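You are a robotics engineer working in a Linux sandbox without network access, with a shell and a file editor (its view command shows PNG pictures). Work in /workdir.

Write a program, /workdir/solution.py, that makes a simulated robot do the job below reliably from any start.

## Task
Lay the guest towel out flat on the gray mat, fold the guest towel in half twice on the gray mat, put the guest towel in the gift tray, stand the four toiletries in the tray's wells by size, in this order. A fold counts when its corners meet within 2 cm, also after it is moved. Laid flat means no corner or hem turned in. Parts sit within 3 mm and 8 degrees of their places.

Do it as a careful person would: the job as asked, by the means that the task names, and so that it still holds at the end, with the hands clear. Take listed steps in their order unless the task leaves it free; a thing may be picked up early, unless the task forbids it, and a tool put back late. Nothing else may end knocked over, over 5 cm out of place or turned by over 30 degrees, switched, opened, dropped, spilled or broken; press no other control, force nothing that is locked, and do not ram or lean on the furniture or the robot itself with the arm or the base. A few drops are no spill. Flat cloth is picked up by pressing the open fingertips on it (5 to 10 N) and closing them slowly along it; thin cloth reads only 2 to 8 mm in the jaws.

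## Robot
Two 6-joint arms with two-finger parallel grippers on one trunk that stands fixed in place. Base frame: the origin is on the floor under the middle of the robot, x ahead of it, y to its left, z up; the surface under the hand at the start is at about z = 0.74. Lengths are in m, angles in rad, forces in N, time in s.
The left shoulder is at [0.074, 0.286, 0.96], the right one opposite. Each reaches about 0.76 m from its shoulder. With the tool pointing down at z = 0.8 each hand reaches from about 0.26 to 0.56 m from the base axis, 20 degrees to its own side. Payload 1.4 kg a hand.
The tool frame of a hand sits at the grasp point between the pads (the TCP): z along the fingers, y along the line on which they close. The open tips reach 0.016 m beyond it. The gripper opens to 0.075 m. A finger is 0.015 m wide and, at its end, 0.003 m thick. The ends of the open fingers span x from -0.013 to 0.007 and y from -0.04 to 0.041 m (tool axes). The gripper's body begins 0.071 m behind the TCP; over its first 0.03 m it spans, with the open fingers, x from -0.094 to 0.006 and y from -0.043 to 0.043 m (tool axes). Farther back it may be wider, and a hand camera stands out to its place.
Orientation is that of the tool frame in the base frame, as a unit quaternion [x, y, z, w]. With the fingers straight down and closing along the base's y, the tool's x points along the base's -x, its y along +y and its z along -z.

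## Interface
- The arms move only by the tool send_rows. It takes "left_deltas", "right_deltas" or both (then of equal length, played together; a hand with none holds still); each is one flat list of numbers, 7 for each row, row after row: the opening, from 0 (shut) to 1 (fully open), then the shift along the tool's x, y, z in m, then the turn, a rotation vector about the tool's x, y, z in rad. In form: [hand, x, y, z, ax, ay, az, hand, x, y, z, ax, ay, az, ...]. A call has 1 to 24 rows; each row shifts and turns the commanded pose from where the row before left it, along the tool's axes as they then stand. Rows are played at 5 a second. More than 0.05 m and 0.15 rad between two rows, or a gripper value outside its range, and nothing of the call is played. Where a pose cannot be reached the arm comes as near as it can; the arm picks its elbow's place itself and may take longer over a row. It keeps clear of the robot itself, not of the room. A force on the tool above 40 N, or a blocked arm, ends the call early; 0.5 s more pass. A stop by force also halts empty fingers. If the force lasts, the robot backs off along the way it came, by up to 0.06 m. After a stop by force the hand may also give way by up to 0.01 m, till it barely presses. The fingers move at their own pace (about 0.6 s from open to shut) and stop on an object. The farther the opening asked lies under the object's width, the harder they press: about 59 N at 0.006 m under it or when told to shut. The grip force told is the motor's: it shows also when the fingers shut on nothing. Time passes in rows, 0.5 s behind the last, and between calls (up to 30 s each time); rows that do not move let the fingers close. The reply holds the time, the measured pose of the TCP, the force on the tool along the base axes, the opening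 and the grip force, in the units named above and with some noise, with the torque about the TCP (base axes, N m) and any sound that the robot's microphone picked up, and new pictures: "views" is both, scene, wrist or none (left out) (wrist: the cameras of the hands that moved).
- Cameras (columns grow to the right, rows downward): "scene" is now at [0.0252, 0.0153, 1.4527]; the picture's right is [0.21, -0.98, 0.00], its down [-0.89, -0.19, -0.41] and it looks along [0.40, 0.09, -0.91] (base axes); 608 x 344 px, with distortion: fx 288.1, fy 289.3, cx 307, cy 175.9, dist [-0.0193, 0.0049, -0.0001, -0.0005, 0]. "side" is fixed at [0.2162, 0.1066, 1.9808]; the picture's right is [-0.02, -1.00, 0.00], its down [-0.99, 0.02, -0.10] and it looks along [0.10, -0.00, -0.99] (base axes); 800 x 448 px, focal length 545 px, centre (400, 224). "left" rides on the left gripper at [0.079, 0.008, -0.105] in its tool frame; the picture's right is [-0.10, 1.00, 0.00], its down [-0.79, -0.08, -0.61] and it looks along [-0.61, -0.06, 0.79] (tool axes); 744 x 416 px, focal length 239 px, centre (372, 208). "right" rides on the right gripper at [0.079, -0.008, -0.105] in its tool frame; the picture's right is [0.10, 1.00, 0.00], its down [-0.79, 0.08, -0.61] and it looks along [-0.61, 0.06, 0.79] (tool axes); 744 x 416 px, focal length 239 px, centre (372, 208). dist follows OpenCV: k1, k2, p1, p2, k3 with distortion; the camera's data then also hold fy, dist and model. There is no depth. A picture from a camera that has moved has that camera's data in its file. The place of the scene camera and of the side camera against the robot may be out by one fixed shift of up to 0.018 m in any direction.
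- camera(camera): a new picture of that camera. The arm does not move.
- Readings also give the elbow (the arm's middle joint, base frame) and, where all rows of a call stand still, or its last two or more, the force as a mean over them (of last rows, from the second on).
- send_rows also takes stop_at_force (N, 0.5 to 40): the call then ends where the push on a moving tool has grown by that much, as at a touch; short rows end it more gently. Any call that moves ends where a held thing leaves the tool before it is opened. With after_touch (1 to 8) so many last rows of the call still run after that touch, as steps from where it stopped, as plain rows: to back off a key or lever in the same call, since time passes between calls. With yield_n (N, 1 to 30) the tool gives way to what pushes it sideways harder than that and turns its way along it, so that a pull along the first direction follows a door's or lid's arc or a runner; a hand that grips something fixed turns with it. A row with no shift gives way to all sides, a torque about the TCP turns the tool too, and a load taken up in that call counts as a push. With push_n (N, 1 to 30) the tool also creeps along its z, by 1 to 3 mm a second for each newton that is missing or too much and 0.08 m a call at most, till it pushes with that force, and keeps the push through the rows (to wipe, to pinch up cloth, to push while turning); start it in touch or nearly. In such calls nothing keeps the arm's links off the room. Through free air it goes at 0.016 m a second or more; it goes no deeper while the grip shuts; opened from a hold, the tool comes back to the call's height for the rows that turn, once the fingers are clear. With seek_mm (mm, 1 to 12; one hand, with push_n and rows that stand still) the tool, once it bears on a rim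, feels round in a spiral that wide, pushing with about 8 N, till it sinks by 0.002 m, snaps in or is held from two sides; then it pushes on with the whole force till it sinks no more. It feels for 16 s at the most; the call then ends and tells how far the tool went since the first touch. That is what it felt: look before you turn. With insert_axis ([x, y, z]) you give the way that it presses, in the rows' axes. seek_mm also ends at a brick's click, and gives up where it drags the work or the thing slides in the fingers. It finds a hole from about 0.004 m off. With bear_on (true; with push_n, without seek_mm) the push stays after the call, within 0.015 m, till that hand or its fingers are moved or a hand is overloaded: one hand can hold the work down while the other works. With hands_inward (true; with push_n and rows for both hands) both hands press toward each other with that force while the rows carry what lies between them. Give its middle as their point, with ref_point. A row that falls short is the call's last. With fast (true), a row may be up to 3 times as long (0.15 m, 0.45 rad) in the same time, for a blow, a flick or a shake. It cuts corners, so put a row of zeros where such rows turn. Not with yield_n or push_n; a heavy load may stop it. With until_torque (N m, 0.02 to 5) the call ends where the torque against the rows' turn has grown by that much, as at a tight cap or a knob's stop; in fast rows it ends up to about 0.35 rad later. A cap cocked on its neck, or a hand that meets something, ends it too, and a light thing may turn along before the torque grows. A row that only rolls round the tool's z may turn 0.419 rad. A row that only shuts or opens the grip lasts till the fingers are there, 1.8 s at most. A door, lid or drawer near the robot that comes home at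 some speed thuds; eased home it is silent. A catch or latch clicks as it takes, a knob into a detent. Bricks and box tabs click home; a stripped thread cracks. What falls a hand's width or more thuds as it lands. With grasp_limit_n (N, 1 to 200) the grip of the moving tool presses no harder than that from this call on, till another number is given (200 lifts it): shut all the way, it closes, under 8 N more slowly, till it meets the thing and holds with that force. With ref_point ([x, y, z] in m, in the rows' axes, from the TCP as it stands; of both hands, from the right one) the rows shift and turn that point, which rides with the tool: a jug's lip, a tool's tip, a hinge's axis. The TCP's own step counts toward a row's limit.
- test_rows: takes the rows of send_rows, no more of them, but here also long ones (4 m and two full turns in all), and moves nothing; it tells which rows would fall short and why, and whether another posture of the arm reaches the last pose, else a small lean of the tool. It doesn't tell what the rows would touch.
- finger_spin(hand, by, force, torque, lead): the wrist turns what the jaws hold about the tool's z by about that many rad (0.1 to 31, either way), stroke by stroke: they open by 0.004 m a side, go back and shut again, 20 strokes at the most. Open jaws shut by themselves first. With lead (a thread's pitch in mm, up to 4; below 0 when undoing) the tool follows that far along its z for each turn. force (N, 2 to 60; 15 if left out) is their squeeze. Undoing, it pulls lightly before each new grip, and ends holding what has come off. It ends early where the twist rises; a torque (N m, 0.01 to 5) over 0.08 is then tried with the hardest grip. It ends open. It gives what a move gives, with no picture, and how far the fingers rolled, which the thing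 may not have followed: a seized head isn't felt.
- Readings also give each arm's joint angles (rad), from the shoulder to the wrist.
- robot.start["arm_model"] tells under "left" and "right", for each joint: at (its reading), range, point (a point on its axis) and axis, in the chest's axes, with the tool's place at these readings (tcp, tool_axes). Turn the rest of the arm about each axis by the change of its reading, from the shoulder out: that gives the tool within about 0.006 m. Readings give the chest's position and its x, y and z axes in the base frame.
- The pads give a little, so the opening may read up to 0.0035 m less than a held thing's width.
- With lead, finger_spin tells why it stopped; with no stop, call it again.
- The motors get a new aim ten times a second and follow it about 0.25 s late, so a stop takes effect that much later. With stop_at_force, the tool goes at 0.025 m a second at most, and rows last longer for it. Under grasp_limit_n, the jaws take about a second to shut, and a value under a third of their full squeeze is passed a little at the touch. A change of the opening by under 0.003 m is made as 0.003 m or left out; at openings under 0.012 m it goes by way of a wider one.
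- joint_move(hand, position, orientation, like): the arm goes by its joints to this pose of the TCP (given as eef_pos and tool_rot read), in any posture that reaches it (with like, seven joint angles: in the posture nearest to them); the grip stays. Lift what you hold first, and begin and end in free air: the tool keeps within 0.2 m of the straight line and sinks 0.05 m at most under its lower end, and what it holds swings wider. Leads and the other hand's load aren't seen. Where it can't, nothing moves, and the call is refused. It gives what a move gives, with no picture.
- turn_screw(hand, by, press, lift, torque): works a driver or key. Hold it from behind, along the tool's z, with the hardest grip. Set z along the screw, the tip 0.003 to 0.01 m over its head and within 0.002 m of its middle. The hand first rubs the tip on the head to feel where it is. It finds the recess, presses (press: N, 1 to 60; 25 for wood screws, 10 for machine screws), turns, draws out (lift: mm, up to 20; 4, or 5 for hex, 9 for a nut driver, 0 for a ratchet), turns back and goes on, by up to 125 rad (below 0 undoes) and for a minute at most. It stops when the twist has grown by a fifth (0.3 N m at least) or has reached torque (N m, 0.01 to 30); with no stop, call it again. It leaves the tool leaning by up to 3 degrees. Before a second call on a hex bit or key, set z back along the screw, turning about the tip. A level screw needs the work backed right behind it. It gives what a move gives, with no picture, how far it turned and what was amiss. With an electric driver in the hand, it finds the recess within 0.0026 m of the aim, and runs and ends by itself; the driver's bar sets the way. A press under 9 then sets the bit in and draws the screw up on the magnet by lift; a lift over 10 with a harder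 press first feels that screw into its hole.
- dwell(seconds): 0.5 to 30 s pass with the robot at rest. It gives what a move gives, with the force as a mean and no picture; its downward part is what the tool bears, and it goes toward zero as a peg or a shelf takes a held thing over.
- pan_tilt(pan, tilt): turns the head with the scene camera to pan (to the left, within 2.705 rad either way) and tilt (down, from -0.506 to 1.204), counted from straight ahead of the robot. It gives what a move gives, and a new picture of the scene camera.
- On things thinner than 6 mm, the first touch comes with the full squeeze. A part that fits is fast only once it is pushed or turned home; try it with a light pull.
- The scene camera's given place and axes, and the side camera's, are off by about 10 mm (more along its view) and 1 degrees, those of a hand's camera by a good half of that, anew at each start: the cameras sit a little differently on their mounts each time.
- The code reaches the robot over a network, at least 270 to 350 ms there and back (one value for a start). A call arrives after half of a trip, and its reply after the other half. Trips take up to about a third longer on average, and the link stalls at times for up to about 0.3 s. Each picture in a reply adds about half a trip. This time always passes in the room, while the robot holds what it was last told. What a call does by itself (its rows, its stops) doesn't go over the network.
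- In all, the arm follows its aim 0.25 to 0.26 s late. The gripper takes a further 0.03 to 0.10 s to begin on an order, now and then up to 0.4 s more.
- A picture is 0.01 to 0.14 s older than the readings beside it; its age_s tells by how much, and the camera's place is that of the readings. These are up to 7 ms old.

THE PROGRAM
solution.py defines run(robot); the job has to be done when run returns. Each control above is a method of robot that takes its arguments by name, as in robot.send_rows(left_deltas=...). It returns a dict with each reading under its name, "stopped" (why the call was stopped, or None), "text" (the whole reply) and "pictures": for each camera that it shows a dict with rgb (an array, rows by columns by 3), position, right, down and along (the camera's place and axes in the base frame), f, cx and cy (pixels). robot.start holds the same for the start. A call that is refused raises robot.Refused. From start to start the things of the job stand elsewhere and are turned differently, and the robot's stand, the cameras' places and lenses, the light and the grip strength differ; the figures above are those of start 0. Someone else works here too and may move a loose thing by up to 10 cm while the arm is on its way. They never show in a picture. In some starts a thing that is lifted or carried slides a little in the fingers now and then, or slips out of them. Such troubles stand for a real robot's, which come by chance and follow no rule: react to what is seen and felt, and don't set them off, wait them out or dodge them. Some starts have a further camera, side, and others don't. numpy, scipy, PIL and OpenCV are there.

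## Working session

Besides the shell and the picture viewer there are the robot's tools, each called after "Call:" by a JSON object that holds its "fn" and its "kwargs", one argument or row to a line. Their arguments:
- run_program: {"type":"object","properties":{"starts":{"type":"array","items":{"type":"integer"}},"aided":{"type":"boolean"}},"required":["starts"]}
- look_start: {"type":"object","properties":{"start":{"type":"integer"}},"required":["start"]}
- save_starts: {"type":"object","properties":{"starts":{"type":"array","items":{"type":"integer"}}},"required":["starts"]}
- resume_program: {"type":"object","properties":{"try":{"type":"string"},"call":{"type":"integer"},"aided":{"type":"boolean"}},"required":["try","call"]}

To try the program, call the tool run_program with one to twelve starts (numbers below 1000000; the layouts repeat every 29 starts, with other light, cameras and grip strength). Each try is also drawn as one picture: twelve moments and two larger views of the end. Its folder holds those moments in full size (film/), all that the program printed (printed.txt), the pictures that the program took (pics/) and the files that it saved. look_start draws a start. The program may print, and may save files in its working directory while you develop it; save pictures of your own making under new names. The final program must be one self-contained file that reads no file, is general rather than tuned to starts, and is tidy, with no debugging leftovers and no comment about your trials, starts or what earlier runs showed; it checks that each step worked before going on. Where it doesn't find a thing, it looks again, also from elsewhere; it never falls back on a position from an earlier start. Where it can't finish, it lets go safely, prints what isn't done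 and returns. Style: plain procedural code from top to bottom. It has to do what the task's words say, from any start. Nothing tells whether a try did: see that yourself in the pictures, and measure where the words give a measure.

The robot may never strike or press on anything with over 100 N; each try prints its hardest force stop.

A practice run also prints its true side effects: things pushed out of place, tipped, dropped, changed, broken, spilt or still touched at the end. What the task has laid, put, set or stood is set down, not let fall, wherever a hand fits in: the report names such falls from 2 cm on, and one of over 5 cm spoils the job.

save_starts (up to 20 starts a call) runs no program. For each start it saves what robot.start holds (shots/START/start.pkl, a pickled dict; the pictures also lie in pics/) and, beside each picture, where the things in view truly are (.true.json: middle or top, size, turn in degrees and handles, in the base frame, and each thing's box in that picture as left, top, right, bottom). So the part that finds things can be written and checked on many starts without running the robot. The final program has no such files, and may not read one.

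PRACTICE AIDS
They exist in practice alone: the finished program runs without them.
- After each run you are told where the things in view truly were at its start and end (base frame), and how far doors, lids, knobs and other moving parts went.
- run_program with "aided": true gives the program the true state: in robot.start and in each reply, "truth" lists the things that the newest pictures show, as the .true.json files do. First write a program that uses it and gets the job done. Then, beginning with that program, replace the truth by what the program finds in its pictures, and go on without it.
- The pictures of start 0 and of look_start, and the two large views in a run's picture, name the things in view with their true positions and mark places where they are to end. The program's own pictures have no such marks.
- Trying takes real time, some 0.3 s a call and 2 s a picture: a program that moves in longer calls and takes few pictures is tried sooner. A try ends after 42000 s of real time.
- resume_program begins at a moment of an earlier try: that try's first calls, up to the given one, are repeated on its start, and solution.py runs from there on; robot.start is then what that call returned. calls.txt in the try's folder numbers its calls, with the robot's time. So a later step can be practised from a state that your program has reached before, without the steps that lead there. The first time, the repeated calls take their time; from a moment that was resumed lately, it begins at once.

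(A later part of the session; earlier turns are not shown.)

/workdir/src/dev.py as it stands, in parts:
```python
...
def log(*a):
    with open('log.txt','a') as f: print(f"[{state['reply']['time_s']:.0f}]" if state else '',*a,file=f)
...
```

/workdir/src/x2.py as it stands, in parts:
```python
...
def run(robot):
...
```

Call:
{"fn": "run_program", "kwargs": {
  "starts": [0,31,62,100,117,151,189,219,257,269,312,329],
  "aided": true
}}

```text
start 0: the program ran to its end; ended at 282 s after 116 calls; force stops 0; side effects: none; picture: runs/008_start0/film.png
truly, at the start (base frame, m): guest towel middle [0.393, 0.382, 0.761], its own corners [[0.353, 0.488, 0.743], [0.325, 0.331, 0.743], [0.294, 0.279, 0.743], [0.407, 0.476, 0.787]], 31% lying open; gray mat top [0.371, 0.19, 0.74], turned -90.0 degrees; gift tray top [0.401, -0.074, 0.755], turned -90.0 degrees; gift tray middle [0.401, -0.11, 0.762], turned -90.0 degrees; hand cream pot middle [0.233, -0.092, 0.774], turned -90.0 degrees; rose oil vial middle [0.233, -0.218, 0.785], turned -90.0 degrees; bath salts tube middle [0.244, -0.005, 0.779], turned 74.0 degrees; balm stick middle [0.233, -0.16, 0.783], turned -90.0 degrees; black prep board middle [0.361, -0.11, 0.745], turned -90.0 degrees
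truly, at the end (base frame, m): guest towel middle [0.437, 0.209, 0.753], its own corners [[0.526, 0.264, 0.743], [0.446, 0.168, 0.754], [0.517, 0.136, 0.743], [0.494, 0.103, 0.743]], 34% lying open; gray mat top [0.371, 0.19, 0.74], turned -90.0 degrees; gift tray top [0.401, -0.074, 0.755], turned -90.0 degrees; gift tray middle [0.401, -0.11, 0.762], turned -90.0 degrees; hand cream pot middle [0.233, -0.092, 0.774], turned -90.0 degrees; rose oil vial middle [0.233, -0.218, 0.785], turned -90.0 degrees; bath salts tube middle [0.244, -0.005, 0.779], turned 74.0 degrees; balm stick middle [0.233, -0.16, 0.783], turned -90.0 degrees; black prep board middle [0.361, -0.11, 0.745], turned -90.0 degrees

start 31: the program ran to its end; ended at 228 s after 90 calls; force stops 0; side effects: none; picture: runs/008_start31/film.png
truly, at the start (base frame, m): guest towel middle [0.443, 0.432, 0.761], its own corners [[0.403, 0.538, 0.743], [0.375, 0.381, 0.743], [0.344, 0.329, 0.743], [0.457, 0.526, 0.787]], 31% lying open; gray mat top [0.421, 0.24, 0.74], turned -90.0 degrees; gift tray top [0.454, 0.001, 0.755], turned -93.0 degrees; gift tray middle [0.453, -0.035, 0.762], turned -93.0 degrees; hand cream pot middle [0.286, -0.009, 0.774], turned -93.0 degrees; rose oil vial middle [0.271, -0.156, 0.785], turned -179.0 degrees; bath salts tube middle [0.29, 0.071, 0.779], turned -93.0 degrees; balm stick middle [0.275, -0.064, 0.783], turned -49.0 degrees; black prep board middle [0.413, -0.033, 0.745], turned -93.0 degrees
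truly, at the end (base frame, m): guest towel middle [0.396, 0.427, 0.756], its own corners [[0.439, 0.336, 0.743], [0.461, 0.31, 0.743], [0.424, 0.419, 0.743], [0.373, 0.601, 0.743]], 40% lying open; gray mat top [0.421, 0.24, 0.74], turned -90.0 degrees; gift tray top [0.454, 0.001, 0.755], turned -93.0 degrees; gift tray middle [0.453, -0.035, 0.762], turned -93.0 degrees; hand cream pot middle [0.286, -0.009, 0.774], turned -93.0 degrees; rose oil vial middle [0.271, -0.156, 0.785], turned -179.0 degrees; bath salts tube middle [0.29, 0.071, 0.779], turned -93.0 degrees; balm stick middle [0.275, -0.064, 0.783], turned -49.0 degrees

start 62: the program ran to its end; ended at 190 s after 73 calls; force stops 0; side effects: none; picture: runs/008_start62/film.png
truly, at the start (base frame, m): guest towel middle [0.393, 0.432, 0.761], its own corners [[0.353, 0.538, 0.743], [0.325, 0.381, 0.743], [0.294, 0.329, 0.743], [0.407, 0.526, 0.787]], 31% lying open; gray mat top [0.371, 0.24, 0.74], turned -90.0 degrees; gift tray top [0.389, -0.006, 0.755], turned 2.0 degrees; gift tray middle [0.425, -0.005, 0.762], turned 2.0 degrees; hand cream pot middle [0.328, -0.175, 0.774], turned -95.0 degrees; rose oil vial middle [0.232, -0.191, 0.785], turned -138.0 degrees; bath salts tube middle [0.233, 0.038, 0.779], turned -90.0 degrees; balm stick middle [0.233, -0.11, 0.783], turned -90.0 degrees; black prep board middle [0.361, -0.06, 0.745], turned -90.0 degrees
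truly, at the end (base frame, m): guest towel middle [0.371, 0.398, 0.756], its own corners [[0.412, 0.55, 0.744], [0.446, 0.386, 0.743], [0.287, 0.205, 0.751], [0.402, 0.331, 0.743]], 37% lying open; gray mat top [0.371, 0.24, 0.74], turned -90.0 degrees; gift tray top [0.389, -0.006, 0.755], turned 2.0 degrees; gift tray middle [0.425, -0.005, 0.762], turned 2.0 degrees; hand cream pot middle [0.328, -0.175, 0.774], turned -95.0 degrees; rose oil vial middle [0.232, -0.191, 0.785], turned -138.0 degrees; bath salts tube middle [0.233, 0.038, 0.779], turned -90.0 degrees; balm stick middle [0.233, -0.11, 0.783], turned -90.0 degrees

start 100: the program ran to its end; ended at 195 s after 76 calls; force stops 0; side effects: none; picture: runs/008_start100/film.png
truly, at the start (base frame, m): guest towel middle [0.393, 0.432, 0.761], its own corners [[0.353, 0.538, 0.743], [0.325, 0.381, 0.743], [0.294, 0.329, 0.743], [0.407, 0.526, 0.787]], 31% lying open; gray mat top [0.371, 0.24, 0.74], turned -90.0 degrees; gift tray top [0.401, -0.024, 0.755], turned -90.0 degrees; gift tray middle [0.401, -0.06, 0.762], turned -90.0 degrees; hand cream pot middle [0.233, -0.042, 0.774], turned -90.0 degrees; rose oil vial middle [0.241, -0.23, 0.754], turned -1.0 degrees; bath salts tube middle [0.233, 0.038, 0.779], turned -90.0 degrees; balm stick middle [0.243, -0.102, 0.783], turned 125.0 degrees; black prep board middle [0.361, -0.06, 0.745], turned -90.0 degrees
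truly, at the end (base frame, m): guest towel middle [0.347, 0.336, 0.758], its own corners [[0.28, 0.162, 0.752], [0.398, 0.289, 0.743], [0.291, 0.342, 0.745], [0.457, 0.472, 0.762]], 30% lying open; gray mat top [0.371, 0.24, 0.74], turned -90.0 degrees; gift tray top [0.401, -0.024, 0.755], turned -90.0 degrees; gift tray middle [0.401, -0.06, 0.762], turned -90.0 degrees; hand cream pot middle [0.233, -0.042, 0.774], turned -90.0 degrees; rose oil vial middle [0.241, -0.23, 0.754], turned -1.0 degrees; bath salts tube middle [0.233, 0.038, 0.779], turned -90.0 degrees; balm stick middle [0.243, -0.102, 0.783], turned 125.0 degrees

start 117: the program ran to its end; ended at 190 s after 72 calls; force stops 0; side effects: none; picture: runs/008_start117/film.png
truly, at the start (base frame, m): guest towel middle [0.393, 0.382, 0.761], its own corners [[0.353, 0.488, 0.743], [0.325, 0.331, 0.743], [0.294, 0.279, 0.743], [0.407, 0.476, 0.787]], 31% lying open; gray mat top [0.371, 0.19, 0.74], turned -90.0 degrees; gift tray top [0.401, 0.048, 0.755], turned -90.0 degrees; gift tray middle [0.401, 0.012, 0.762], turned -90.0 degrees; hand cream pot middle [0.331, -0.257, 0.771], turned 178.0 degrees; rose oil vial middle [0.25, -0.209, 0.785], turned -108.0 degrees; bath salts tube middle [0.233, -0.012, 0.779], turned -90.0 degrees; balm stick middle [0.233, -0.16, 0.783], turned -90.0 degrees; black prep board middle [0.361, -0.11, 0.745], turned -90.0 degrees
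truly, at the end (base frame, m): guest towel middle [0.34, 0.441, 0.749], its own corners [[0.289, 0.216, 0.754], [0.421, 0.325, 0.743], [0.319, 0.671, 0.764], [0.44, 0.479, 0.745]], 52% lying open; gray mat top [0.371, 0.19, 0.74], turned -90.0 degrees; gift tray top [0.401, 0.048, 0.755], turned -90.0 degrees; gift tray middle [0.401, 0.012, 0.762], turned -90.0 degrees; hand cream pot middle [0.331, -0.257, 0.771], turned 178.0 degrees; rose oil vial middle [0.25, -0.209, 0.785], turned -108.0 degrees; bath salts tube middle [0.233, -0.012, 0.779], turned -90.0 degrees; balm stick middle [0.233, -0.16, 0.783], turned -90.0 degrees; black prep board middle [0.361, -0.11, 0.745], turned -90.0 degrees

start 151: the program ran to its end; ended at 256 s after 91 calls; force stops 0; side effects: none; picture: runs/008_start151/film.png
truly, at the start (base frame, m): guest towel middle [0.493, 0.432, 0.761], its own corners [[0.453, 0.538, 0.743], [0.425, 0.381, 0.743], [0.394, 0.329, 0.743], [0.507, 0.526, 0.787]], 31% lying open; gray mat top [0.471, 0.24, 0.74], turned -90.0 degrees; gift tray top [0.501, -0.024, 0.755], turned -90.0 degrees; gift tray middle [0.501, -0.06, 0.762], turned -90.0 degrees; hand cream pot middle [0.333, -0.042, 0.774], turned -90.0 degrees; rose oil vial middle [0.327, -0.19, 0.785], turned 85.0 degrees; bath salts tube middle [0.333, 0.038, 0.779], turned -90.0 degrees; balm stick middle [0.333, -0.11, 0.783], turned -90.0 degrees; black prep board middle [0.461, -0.06, 0.745], turned -90.0 degrees
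truly, at the end (base frame, m): guest towel middle [0.43, 0.296, 0.744], its own corners [[0.539, 0.488, 0.743], [0.293, 0.477, 0.745], [0.307, 0.113, 0.749], [0.533, 0.137, 0.743]], 96% lying open; gray mat top [0.471, 0.24, 0.74], turned -90.0 degrees; gift tray top [0.501, -0.024, 0.755], turned -90.0 degrees; gift tray middle [0.501, -0.06, 0.762], turned -90.0 degrees; hand cream pot middle [0.333, -0.042, 0.774], turned -90.0 degrees; rose oil vial middle [0.327, -0.19, 0.785], turned 85.0 degrees; bath salts tube middle [0.333, 0.038, 0.779], turned -90.0 degrees; balm stick middle [0.333, -0.11, 0.783], turned -90.0 degrees; black prep board middle [0.461, -0.06, 0.745], turned -90.0 degrees

start 189: the program ran to its end; ended at 163 s after 73 calls; force stops 0; side effects: none; picture: runs/008_start189/film.png
truly, at the start (base frame, m): guest towel middle [0.493, 0.532, 0.761], its own corners [[0.453, 0.638, 0.743], [0.425, 0.481, 0.743], [0.394, 0.429, 0.743], [0.507, 0.626, 0.787]], 31% lying open; gray mat top [0.471, 0.34, 0.74], turned -90.0 degrees; gift tray top [0.501, 0.076, 0.755], turned -90.0 degrees; gift tray middle [0.501, 0.04, 0.762], turned -90.0 degrees; hand cream pot middle [0.333, 0.058, 0.774], turned -90.0 degrees; rose oil vial middle [0.333, -0.068, 0.785], turned -90.0 degrees; bath salts tube middle [0.333, 0.138, 0.779], turned -90.0 degrees; balm stick middle [0.335, -0.02, 0.783], turned 11.0 degrees; black prep board middle [0.461, 0.04, 0.745], turned -90.0 degrees
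truly, at the end (base frame, m): guest towel middle [0.357, 0.314, 0.76], its own corners [[0.44, 0.414, 0.745], [0.386, 0.424, 0.743], [0.357, 0.33, 0.743], [0.38, 0.335, 0.743]], 27% lying open; gray mat top [0.471, 0.34, 0.74], turned -90.0 degrees; gift tray top [0.501, 0.076, 0.755], turned -90.0 degrees; gift tray middle [0.501, 0.04, 0.762], turned -90.0 degrees; hand cream pot middle [0.333, 0.058, 0.774], turned -90.0 degrees; rose oil vial middle [0.333, -0.068, 0.785], turned -90.0 degrees; bath salts tube middle [0.333, 0.138, 0.779], turned -90.0 degrees; balm stick middle [0.335, -0.02, 0.783], turned 11.0 degrees

start 219: the program ran to its end; ended at 216 s after 74 calls; force stops 0; side effects: none; picture: runs/008_start219/film.png
truly, at the start (base frame, m): guest towel middle [0.443, 0.332, 0.761], its own corners [[0.403, 0.438, 0.743], [0.375, 0.281, 0.743], [0.344, 0.229, 0.743], [0.457, 0.426, 0.787]], 31% lying open; gray mat top [0.421, 0.14, 0.74], turned -90.0 degrees; gift tray top [0.526, -0.1, 0.755], turned -178.0 degrees; gift tray middle [0.49, -0.101, 0.762], turned -178.0 degrees; hand cream pot middle [0.279, -0.139, 0.774], turned -88.0 degrees; rose oil vial middle [0.337, -0.276, 0.785], turned -114.0 degrees; bath salts tube middle [0.276, -0.059, 0.779], turned -88.0 degrees; balm stick middle [0.391, -0.261, 0.783], turned -110.0 degrees; black prep board middle [0.407, -0.153, 0.745], turned -88.0 degrees
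truly, at the end (base frame, m): guest towel middle [0.377, 0.305, 0.755], its own corners [[0.275, 0.131, 0.761], [0.372, 0.273, 0.743], [0.373, 0.471, 0.743], [0.453, 0.369, 0.749]], 43% lying open; gray mat top [0.421, 0.14, 0.74], turned -90.0 degrees; gift tray top [0.526, -0.1, 0.755], turned -178.0 degrees; gift tray middle [0.49, -0.101, 0.762], turned -178.0 degrees; hand cream pot middle [0.279, -0.139, 0.774], turned -88.0 degrees; rose oil vial middle [0.337, -0.276, 0.785], turned -114.0 degrees; bath salts tube middle [0.277, -0.06, 0.779], turned -89.0 degrees; balm stick middle [0.391, -0.261, 0.783], turned -110.0 degrees; black prep board middle [0.407, -0.153, 0.745], turned -88.0 degrees

start 257: the program ran to its end; ended at 214 s after 83 calls; force stops 0; side effects: none; picture: runs/008_start257/film.png
truly, at the start (base frame, m): guest towel middle [0.393, 0.432, 0.761], its own corners [[0.353, 0.538, 0.743], [0.325, 0.381, 0.743], [0.294, 0.329, 0.743], [0.407, 0.526, 0.787]], 31% lying open; gray mat top [0.371, 0.24, 0.74], turned -90.0 degrees; gift tray top [0.487, 0.047, 0.755], turned -155.0 degrees; gift tray middle [0.454, 0.032, 0.762], turned -155.0 degrees; hand cream pot middle [0.233, -0.042, 0.774], turned -90.0 degrees; rose oil vial middle [0.335, -0.23, 0.755], turned 2.0 degrees; bath salts tube middle [0.233, 0.038, 0.779], turned -90.0 degrees; balm stick middle [0.289, -0.234, 0.751], turned -1.0 degrees; black prep board middle [0.361, -0.06, 0.745], turned -90.0 degrees
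truly, at the end (base frame, m): guest towel middle [0.37, 0.422, 0.751], its own corners [[0.274, 0.618, 0.762], [0.496, 0.513, 0.743], [0.271, 0.235, 0.759], [0.482, 0.353, 0.743]], 48% lying open; gray mat top [0.371, 0.24, 0.74], turned -90.0 degrees; gift tray top [0.487, 0.047, 0.755], turned -155.0 degrees; gift tray middle [0.454, 0.032, 0.762], turned -155.0 degrees; hand cream pot middle [0.233, -0.042, 0.774], turned -90.0 degrees; rose oil vial middle [0.335, -0.23, 0.755], turned 2.0 degrees; bath salts tube middle [0.233, 0.038, 0.779], turned -90.0 degrees; balm stick middle [0.289, -0.234, 0.751], turned -1.0 degrees; black prep board middle [0.361, -0.06, 0.745], turned -90.0 degrees

start 269: the program ran to its end; ended at 194 s after 72 calls; force stops 0; side effects: none; picture: runs/008_start269/film.png
truly, at the start (base frame, m): guest towel middle [0.393, 0.482, 0.761], its own corners [[0.353, 0.588, 0.743], [0.325, 0.432, 0.743], [0.294, 0.379, 0.743], [0.407, 0.576, 0.787]], 31% lying open; gray mat top [0.371, 0.29, 0.74], turned -90.0 degrees; gift tray top [0.401, 0.026, 0.755], turned -90.0 degrees; gift tray middle [0.401, -0.01, 0.762], turned -90.0 degrees; hand cream pot middle [0.233, 0.008, 0.774], turned -90.0 degrees; rose oil vial middle [0.233, -0.118, 0.785], turned -90.0 degrees; bath salts tube middle [0.233, 0.088, 0.779], turned -90.0 degrees; balm stick middle [0.233, -0.06, 0.783], turned -90.0 degrees; black prep board middle [0.361, -0.01, 0.745], turned -90.0 degrees
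truly, at the end (base frame, m): guest towel middle [0.391, 0.392, 0.752], its own corners [[0.301, 0.195, 0.743], [0.39, 0.403, 0.761], [0.47, 0.587, 0.743], [0.391, 0.404, 0.744]], 50% lying open; gray mat top [0.371, 0.29, 0.74], turned -90.0 degrees; gift tray top [0.401, 0.026, 0.755], turned -90.0 degrees; gift tray middle [0.401, -0.01, 0.762], turned -90.0 degrees; hand cream pot middle [0.233, 0.008, 0.774], turned -90.0 degrees; rose oil vial middle [0.233, -0.118, 0.785], turned -90.0 degrees; bath salts tube middle [0.233, 0.088, 0.779], turned -90.0 degrees; balm stick middle [0.233, -0.06, 0.783], turned -90.0 degrees

start 312: the program ran to its end; ended at 206 s after 84 calls; force stops 0; side effects: none; picture: runs/008_start312/film.png
truly, at the start (base frame, m): guest towel middle [0.443, 0.332, 0.761], its own corners [[0.403, 0.438, 0.743], [0.375, 0.281, 0.743], [0.344, 0.229, 0.743], [0.457, 0.426, 0.787]], 31% lying open; gray mat top [0.421, 0.14, 0.74], turned -90.0 degrees; gift tray top [0.531, -0.049, 0.755], turned -90.0 degrees; gift tray middle [0.531, -0.085, 0.762], turned -90.0 degrees; hand cream pot middle [0.29, -0.138, 0.774], turned -89.0 degrees; rose oil vial middle [0.292, -0.264, 0.785], turned -89.0 degrees; bath salts tube middle [0.292, -0.035, 0.779], turned 78.0 degrees; balm stick middle [0.291, -0.206, 0.783], turned -89.0 degrees; black prep board middle [0.418, -0.154, 0.745], turned -89.0 degrees
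truly, at the end (base frame, m): guest towel middle [0.344, 0.255, 0.751], its own corners [[0.264, 0.463, 0.755], [0.284, 0.298, 0.743], [0.271, 0.063, 0.747], [0.494, 0.176, 0.745]], 53% lying open; gray mat top [0.421, 0.14, 0.74], turned -90.0 degrees; gift tray top [0.531, -0.049, 0.755], turned -90.0 degrees; gift tray middle [0.531, -0.085, 0.762], turned -90.0 degrees; hand cream pot middle [0.29, -0.138, 0.774], turned -89.0 degrees; rose oil vial middle [0.292, -0.264, 0.785], turned -89.0 degrees; bath salts tube middle [0.292, -0.035, 0.779], turned 78.0 degrees; balm stick middle [0.291, -0.206, 0.783], turned -89.0 degrees; black prep board middle [0.418, -0.154, 0.745], turned -89.0 degrees

start 329: the program ran to its end; ended at 176 s after 72 calls; force stops 0; side effects: none; picture: runs/008_start329/film.png
truly, at the start (base frame, m): guest towel middle [0.393, 0.432, 0.761], its own corners [[0.353, 0.538, 0.743], [0.325, 0.382, 0.743], [0.294, 0.329, 0.743], [0.407, 0.526, 0.787]], 31% lying open; gray mat top [0.371, 0.24, 0.74], turned -90.0 degrees; gift tray top [0.505, 0.07, 0.755], turned 178.0 degrees; gift tray middle [0.469, 0.071, 0.762], turned 178.0 degrees; hand cream pot middle [0.255, 0.001, 0.774], turned -89.0 degrees; rose oil vial middle [0.258, -0.125, 0.785], turned -89.0 degrees; bath salts tube middle [0.358, -0.121, 0.779], turned 92.0 degrees; balm stick middle [0.284, 0.064, 0.783], turned 167.0 degrees; black prep board middle [0.383, -0.014, 0.745], turned -89.0 degrees
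truly, at the end (base frame, m): guest towel middle [0.39, 0.429, 0.753], its own corners [[0.468, 0.531, 0.743], [0.436, 0.579, 0.763], [0.249, 0.27, 0.743], [0.378, 0.424, 0.759]], 37% lying open; gray mat top [0.371, 0.24, 0.74], turned -90.0 degrees; gift tray top [0.505, 0.07, 0.755], turned 178.0 degrees; gift tray middle [0.469, 0.071, 0.762], turned 178.0 degrees; hand cream pot middle [0.255, 0.001, 0.774], turned -89.0 degrees; rose oil vial middle [0.258, -0.125, 0.785], turned -89.0 degrees; bath salts tube middle [0.358, -0.121, 0.779], turned 92.0 degrees; balm stick middle [0.284, 0.064, 0.783], turned 167.0 degrees
```

```bash
cd /workdir; cat > tools/summ.py <<'E'
import sys,re,glob
for d in sorted(glob.glob(f'/workdir/runs/{sys.argv[1]}_start*'),key=lambda s:int(s.split('start')[-1])):
    out=[]
    for l in open(d+'/log.txt'):
        m=re.match(r'\[\d+\] (look\d+|fold1|fold2|moved|\w+) TOWEL .* open ([\d.]+)',l)
        if m and re.match('look|fold[12]$|moved',m.group(1)): out.append(f'{m.group(1)}={m.group(2)}')
        elif re.match(r'\[\d+\] hang',l): out.append('H('+','.join('%.1f'%float(x) for x in l.split()[2:5])+')')
        elif re.match(r'\[\d+\] spread',l): out.append('S')
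        elif re.match(r'\[\d+\] held.*: 0\.0[,}]',l): out.append('miss')
        elif 'MISS' in l: out.append('MISS')
        elif 'FLAT' in l: out.append('FLAT')
        elif 'stopped in' in l: out.append('STOP#'+l.split()[0][1:])
        elif 'NOTE' in l: out.append('NOTE#'+l.split()[0][1:])
    print(d.split('/')[-1],' '.join(out))
E
python tools/summ.py 008
```

```text
008_start0 look0=0.31 H(0.3,0.1,1.0) look1=0.38 S look2=0.47 S look3=0.79 S look4=0.93 miss miss MISS look5=0.96 FLAT fold1=0.5 fold2=0.33 STOP#109 moved=0.34
008_start31 look0=0.31 H(0.5,0.1,1.0) look1=0.48 STOP#26 miss S look2=0.85 miss STOP#53 miss MISS look3=0.85 H(0.5,2.1,1.0) look4=0.54 miss H(0.5,-1.8,1.0) STOP#84 look5=0.4
008_start62 look0=0.31 H(0.5,0.2,0.1) look1=0.42 H(0.5,1.2,-1.0) look2=0.46 H(0.5,-2.1,1.0) look3=0.5 H(0.3,-1.7,-2.0) look4=0.48 H(0.3,0.8,1.0) look5=0.37
008_start100 look0=0.31 H(0.5,0.1,-1.0) look1=0.41 H(0.5,0.6,-1.9) look2=0.52 S look3=0.49 miss miss MISS look4=0.53 H(0.3,1.1,-2.0) look5=0.3
008_start117 look0=0.31 H(0.5,0.2,-1.9) look1=0.43 H(0.3,0.7,-2.0) look2=0.37 H(0.3,1.2,1.0) look3=0.48 H(0.5,-1.9,-2.0) look4=0.52 H(0.5,-1.9,-2.1) look5=0.52
008_start151 look0=0.31 H(0.3,0.2,1.0) look1=0.45 miss S look2=0.78 S look3=1.0 miss STOP#64 miss MISS look4=0.98 S look5=0.98 S
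008_start189 look0=0.31 H(0.3,0.1,1.0) look1=0.26 H(0.5,1.4,1.0) look2=0.44 H(0.5,1.1,0.1) look3=0.36 H(0.5,0.3,-1.0) NOTE#54 NOTE#55 look4=0.21 H(0.5,-1.0,1.0) look5=0.27
008_start219 look0=0.31 H(0.5,0.1,1.0) look1=0.42 H(0.5,0.8,0.1) look2=0.37 H(0.5,0.7,-1.0) look3=0.48 H(0.5,1.4,1.0) look4=0.53 H(0.3,-1.6,-2.0) look5=0.43
008_start257 look0=0.31 H(0.5,0.1,0.1) look1=0.44 H(0.5,1.1,-1.0) look2=0.46 H(0.5,0.9,-1.9) look3=0.39 H(0.3,0.8,1.0) look4=0.4 H(0.3,1.4,1.0) look5=0.56 S
008_start269 look0=0.31 H(0.5,0.2,-1.0) look1=0.44 H(0.5,1.0,1.0) look2=0.52 H(0.3,0.5,1.0) look3=0.48 H(0.3,1.1,1.0) look4=0.6 STOP#65 H(0.5,1.1,1.0) look5=0.5
008_start312 look0=0.31 H(0.5,0.2,-1.9) look1=0.56 H(0.3,0.2,-2.0) look2=0.4 S look3=0.92 H(0.3,0.6,-2.0) look4=0.41 S look5=0.64 S
008_start329 look0=0.31 H(0.3,0.2,1.0) look1=0.38 H(0.3,1.3,1.0) look2=0.42 H(0.5,1.3,1.0) look3=0.4 H(0.5,-1.7,-2.1) look4=0.42 STOP#64 H(0.5,1.0,-1.0) look5=0.37
```

```bash
cd /workdir
python tools/plan.py tmp/m.png 6 $(for s in 0 31 62 100 117 151 189 219 257 269 312 329; do echo 008_start$s:2; done) 008_start0:4,6,8 008_start151:4,6 008_start31:4 008_start312:4,6 008_start62:4,6 008_start219:4,6; python -c "
from PIL import Image
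im=Image.open('/workdir/tmp/m.png'); im.resize((im.width*5//6,im.height*5//6),Image.LANCZOS).save('/workdir/tmp/m.png')"
```

```text
(no output)
```

View /workdir/tmp/m.png

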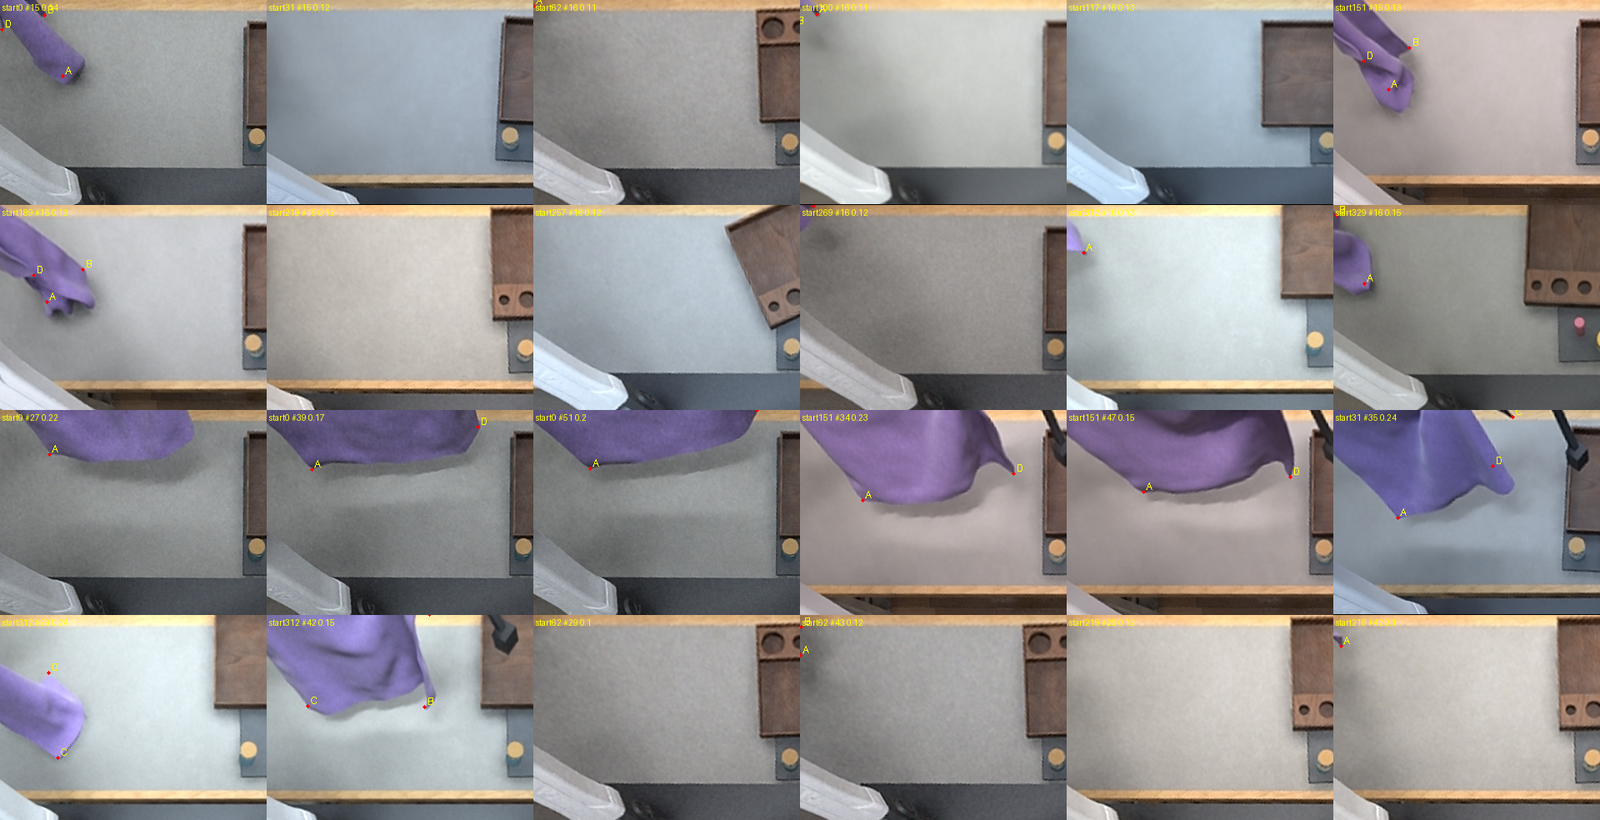

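```bash
cd /workdir; ls; ls src tools runs | head -120; wc -l src/*.py
```

```text
__pycache__
pics
runs
shots
solution.py
src
start0
tmp
tools
runs:
003_start0
004_start0
004_start29
004_start58
005_start0
005_start1
005_start15
005_start25
005_start29
005_start36
005_start38
005_start58
005_start65
005_start67
005_start7
005_start9
006_start0
006_start100
006_start117
006_start151
006_start189
006_start219
006_start257
006_start269
006_start31
006_start312
006_start329
006_start62
007_start0
007_start29
008_start0
008_start100
008_start117
008_start151
008_start189
008_start219
008_start257
008_start269
008_start31
008_start312
008_start329
008_start62

src:
a_base.py
b_move.py
c_see.py
d_survey.py
dev.py
e_tray.py
f_hand.py
g_towel.py
h_cloth.py
old
x2.py
xp.py

tools:
build.sh
env.py
fake.py
kin.py
lg.py
lib0.py
montage.py
plan.py
summ.py
viz.py
  137 src/a_base.py
  111 src/b_move.py
  229 src/c_see.py
  148 src/d_survey.py
   38 src/dev.py
   78 src/e_tray.py
  116 src/f_hand.py
   82 src/g_towel.py
   96 src/h_cloth.py
  107 src/x2.py
   25 src/xp.py
 1167 total
```

```bash
cd /workdir; cat src/a_base.py src/b_move.py
```

```text
import re

import numpy as np
import cv2
from scipy import ndimage
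from scipy.spatial.transform import Rotation

HANDS = ("left", "right")
SIDE = {"left": 1.0, "right": -1.0}
UP = np.array([0.0, 0.0, 1.0])
JAW = 0.075
TIP = 0.016
TABLE = 0.74

state = {}


def unit(v):
    v = np.asarray(v, float)
    return v / np.maximum(np.linalg.norm(v, axis=-1, keepdims=True), 1e-12)


def length(v):
    return np.linalg.norm(v, axis=-1)


def turn(vector):
    return cv2.Rodrigues(np.asarray(vector, float))[0]


def turn_vector(matrix):
    return Rotation.from_matrix(matrix).as_rotvec()


def wrap(angle, period=2 * np.pi):
    return (angle + period / 2) % period - period / 2


def heading(v):
    return float(np.arctan2(v[1], v[0]))


def ray(angle):
    return np.stack([np.cos(angle), np.sin(angle)], -1)


def left_of(v):
    return np.asarray(v)[..., 1::-1] * [-1, 1]


def at(xy, z):
    xy = np.asarray(xy, float)[..., :2]
    return np.concatenate([xy, np.zeros_like(xy[..., :1]) + np.asarray(z)[..., None]], -1)


# ---------------------------------------------------------------- the arms

LOW = np.array([-2.58, -1.535, 0.035, -1.535, 0.035, -2.059])
HIGH = np.array([3.02, 2.059, 3.054, 1.535, 3.106, 2.059])
UPPER_ARM, FOREARM, CROOK = 0.264, np.hypot(0.245, 0.06), np.arctan2(0.06, 0.245)
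WRIST = np.array([-0.044, 0.0, -0.1664])


def arm_base(hand):
    return np.array([0.06, 0.3 * SIDE[hand]])


def bearing(hand, p):
    return heading(np.asarray(p)[:2] - arm_base(hand))


def tool_axes(yaw, tilt=0.0, toward=0.0):
    """Fingers down, turned by yaw, then leaned so that they point toward a heading."""
    lean = turn(np.array([np.sin(toward), -np.cos(toward), 0.0]) * tilt)
    return lean @ turn(UP * yaw) @ np.diag([-1.0, 1.0, -1.0])


def joint_angles(hand, p, R):
    """Joint angles for tool poses (any leading shape), and the arm's spare length."""
    wrist = p + R @ WRIST
    d = wrist[..., :2] - arm_base(hand)
    azimuth = np.arctan2(d[..., 1], d[..., 0])
    out = at(ray(azimuth), 0.0)
    across = at(left_of(out), 0.0)
    z = R[..., 2]
    pitch = np.arctan2((z * out).sum(-1), z[..., 2]) % (2 * np.pi)
    hinge = out * np.cos(pitch)[..., None] - UP * np.sin(pitch)[..., None]
    swing = np.arcsin(np.clip((z * across).sum(-1), -1, 1))
    roll = np.arctan2(-(hinge * R[..., 1]).sum(-1), (hinge * R[..., 0]).sum(-1))
    r = length(d) - 0.02 - 0.074 * np.sin(pitch)
    h = wrist[..., 2] - 0.96 - 0.074 * np.cos(pitch)
    span = np.hypot(r, h)
    bend = np.arccos(np.clip((span ** 2 - UPPER_ARM ** 2 - FOREARM ** 2) / (2 * UPPER_ARM * FOREARM), -1, 1))
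    shoulder = np.arctan2(r, h) - np.arctan2(FOREARM * np.sin(bend), UPPER_ARM + FOREARM * np.cos(bend))
    elbow = bend + CROOK
    s = SIDE[hand]
    q = np.stack([-s * azimuth, shoulder, elbow, pitch - shoulder - elbow, np.pi / 2 + s * swing, -s * roll], -1)
    return q, UPPER_ARM + FOREARM - span


def reach_margin(hand, p, R):
    """How far inside its limits the arm is at these poses, in rad; below zero is out of reach."""
    q, spare = joint_angles(hand, p, R)
    return np.minimum(np.minimum(q - LOW, HIGH - q).min(-1), spare * 10)


def joint_lines(hand, p, R):
    """Each joint's axis, a point on it, and the lever at which the hand's weight bends it."""
    q = joint_angles(hand, p, R)[0]
    out = at(ray(-SIDE[hand] * q[0]), 0.0)
    across = at(left_of(out), 0.0)
    pitches = np.array([np.pi / 2, q[1], q[1] + q[2] - CROOK, q[1:4].sum(), q[1:4].sum() + np.pi / 2])
    links = np.outer(np.sin(pitches), out) + np.outer(np.cos(pitches), UP)
    points = at(arm_base(hand), 0.96) + np.cumsum(links * [[0.02], [UPPER_ARM], [FOREARM], [0.074], [0]], 0)
    points = np.vstack([at(arm_base(hand), 0.96), points])
    levers = (points[5] + 0.05 * R[:, 2] - points) @ out * [0, 1, 1, 1, 0, 0]
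    return [UP, across, across, across, links[4], R[:, 2]], points, levers


def true_pose(hand, p, R, error=None, lines=None):
    """Where the tool really is at a reading; error holds six joint offsets, a sag and a shift."""
    error = state["error"][hand] if error is None else error
    axes, points, levers = lines or joint_lines(hand, p, R)
    for k in range(5, -1, -1):
        bent = turn(axes[k] * (error[k] + error[6] * levers[k]))
        p, R = points[k] + bent @ (p - points[k]), bent @ R
    return p + error[7:10], R


def reading_for(hand, p, R):
    """The reading at which the tool really is at this pose."""
    read_p, read_R = p, R
    for _ in range(4):
        got_p, got_R = true_pose(hand, read_p, read_R)
        read_p, read_R = read_p + p - got_p, turn(turn_vector(R @ got_R.T)) @ read_R
    return read_p, read_R


# ---------------------------------------------------------------- moving

def reading(hand, reply=None):
    reply = reply or state["reply"]
    return np.array(reply[hand + "_eef_pos"]), Rotation.from_quat(reply[hand + "_tool_rot"]).as_matrix()


def measured(hand):
    return true_pose(hand, *reading(hand))


def fingertip(hand):
    p, R = measured(hand)
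    return p + R[:, 2] * TIP


def grip_width(hand):
    return state["reply"][hand + "_grip_width"]


def begin(robot):
    state.clear()
    state.update(robot=robot, reply=robot.start, head=np.zeros(6), cast={}, solids={})
    state["error"] = {h: np.zeros(13) for h in HANDS}
    state["mount"] = {h: np.zeros(3) for h in HANDS}
    state["sent"] = {h: reading(h) for h in HANDS}
    state["aim"] = {h: reading(h) for h in HANDS}
    state["jaw"] = {h: min(grip_width(h), JAW) for h in HANDS}


def step(p=None, R=None, jaw=None, rows=1):
    """One leg of a path; what is left out stays as it was."""
    return p, R, jaw, rows


def move(paths, speed=0.045, views=None, **options):
    """Play paths of equally many legs, one for each hand that moves; speed is in m a row.

    Returns whether they were played to their end."""
    fast = speed > 0.045
    spin = 0.33 if fast else 0.125
    poses = {h: [(*state["aim"][h], state["jaw"][h])] for h in paths}
    for legs in zip(*paths.values()):
        ends, count = {}, 1
        for hand, (p, R, jaw, rows) in zip(paths, legs):
            p0, R0, jaw0 = poses[hand][-1]
            shift = np.zeros(3) if p is None else np.asarray(p, float) - p0
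            twist = np.zeros(3) if R is None else turn_vector(R0.T @ R)
            ends[hand] = shift, twist, 0.0 if jaw is None else jaw - jaw0
            count = max(count, rows, int(np.ceil(max(length(shift) / speed, length(twist) / spin) - 1e-6)))
        for hand, (shift, twist, widen) in ends.items():
            p0, R0, jaw0 = poses[hand][-1]
            poses[hand] += [(p0 + shift * t, R0 @ turn(twist * t), jaw0 + widen * t)
                            for t in np.arange(1, count + 1) / count]
    total = len(next(iter(poses.values()))) - 1
    for first in range(0, total, 24):
        last = min(first + 24, total)
        call, sent = dict(options), {}
        for hand, track in poses.items():
            rows, sent[hand] = [], [state["sent"][hand]]
            for before, (p, R, jaw) in zip(track[first:last], track[first + 1:last + 1]):
                p0, R0 = sent[hand][-1]
                still = length(p - before[0]) < 1e-9 and np.abs(R - before[1]).max() < 1e-9
                p1, R1 = (p0, R0) if still else reading_for(hand, p, R)
                shift, twist = R0.T @ (p1 - p0), turn_vector(R0.T @ R1) * (not still)
                scale = 1 / max(1, length(shift) / (0.149 if fast else 0.0495), length(twist) / (0.44 if fast else 0.148))
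                rows += [np.clip(jaw / JAW, 0, 1), *shift * scale, *twist * scale]
                sent[hand].append((p0 + R0 @ shift * scale, R0 @ turn(twist * scale)))
            call[hand + "_deltas"] = [float(v) for v in rows]
        if fast:
            call["fast"] = True
        if views and last == total:
            call["views"] = views
        reply = state["reply"] = state["robot"].send_rows(**call)
        short = {h: int(row) for h, row in re.findall(r"(left|right) hand out of reach.*?row (\d+)", reply["text"])}
        played = min(short.values(), default=last - first)
        for hand, track in poses.items():
            state["sent"][hand] = sent[hand][played]
            state["aim"][hand], state["jaw"][hand] = track[first + played][:2], track[first + played][2]
            p, R = reading(hand)
            if reply["stopped"] or hand in short or "push_n" in options or length(p - sent[hand][played][0]) > 0.03:
                row = np.argmin([length(q - p) + 0.1 * length(turn_vector(R.T @ Q)) - 1e-6 * k
                                 for k, (q, Q) in enumerate(sent[hand])])
                state["sent"][hand] = p, R if hand in short or reply["stopped"] else sent[hand][row][1]
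                state["aim"][hand] = true_pose(hand, *state["sent"][hand])
                if reply["stopped"]:
                    state["jaw"][hand] = track[first + max(row, 1)][2]
        if reply["stopped"] or short:
            return False
    return True


def settle(goals, within=0.0015, tries=3, views=None):
    """Lead the soft arms onto their goals (position and axes) by aiming past them."""
    for attempt in range(tries):
        paths = {}
        for hand, (p, R) in goals.items():
            now_p, now_R = measured(hand)
            twist = turn_vector(R @ now_R.T)
            if length(p - now_p) > within or length(twist) > 0.02:
                aim_p, aim_R = state["aim"][hand]
                shift = (p - now_p) * min(1.0, 0.02 / max(length(p - now_p), 1e-9))
                twist *= min(0.7, 0.06 / max(length(twist), 1e-9))
                paths[hand] = [step(aim_p + shift, turn(twist) @ aim_R)]
        if not paths:
            break
        move(paths)
    if views:
        move({hand: [step()] for hand in goals}, views=views)
```

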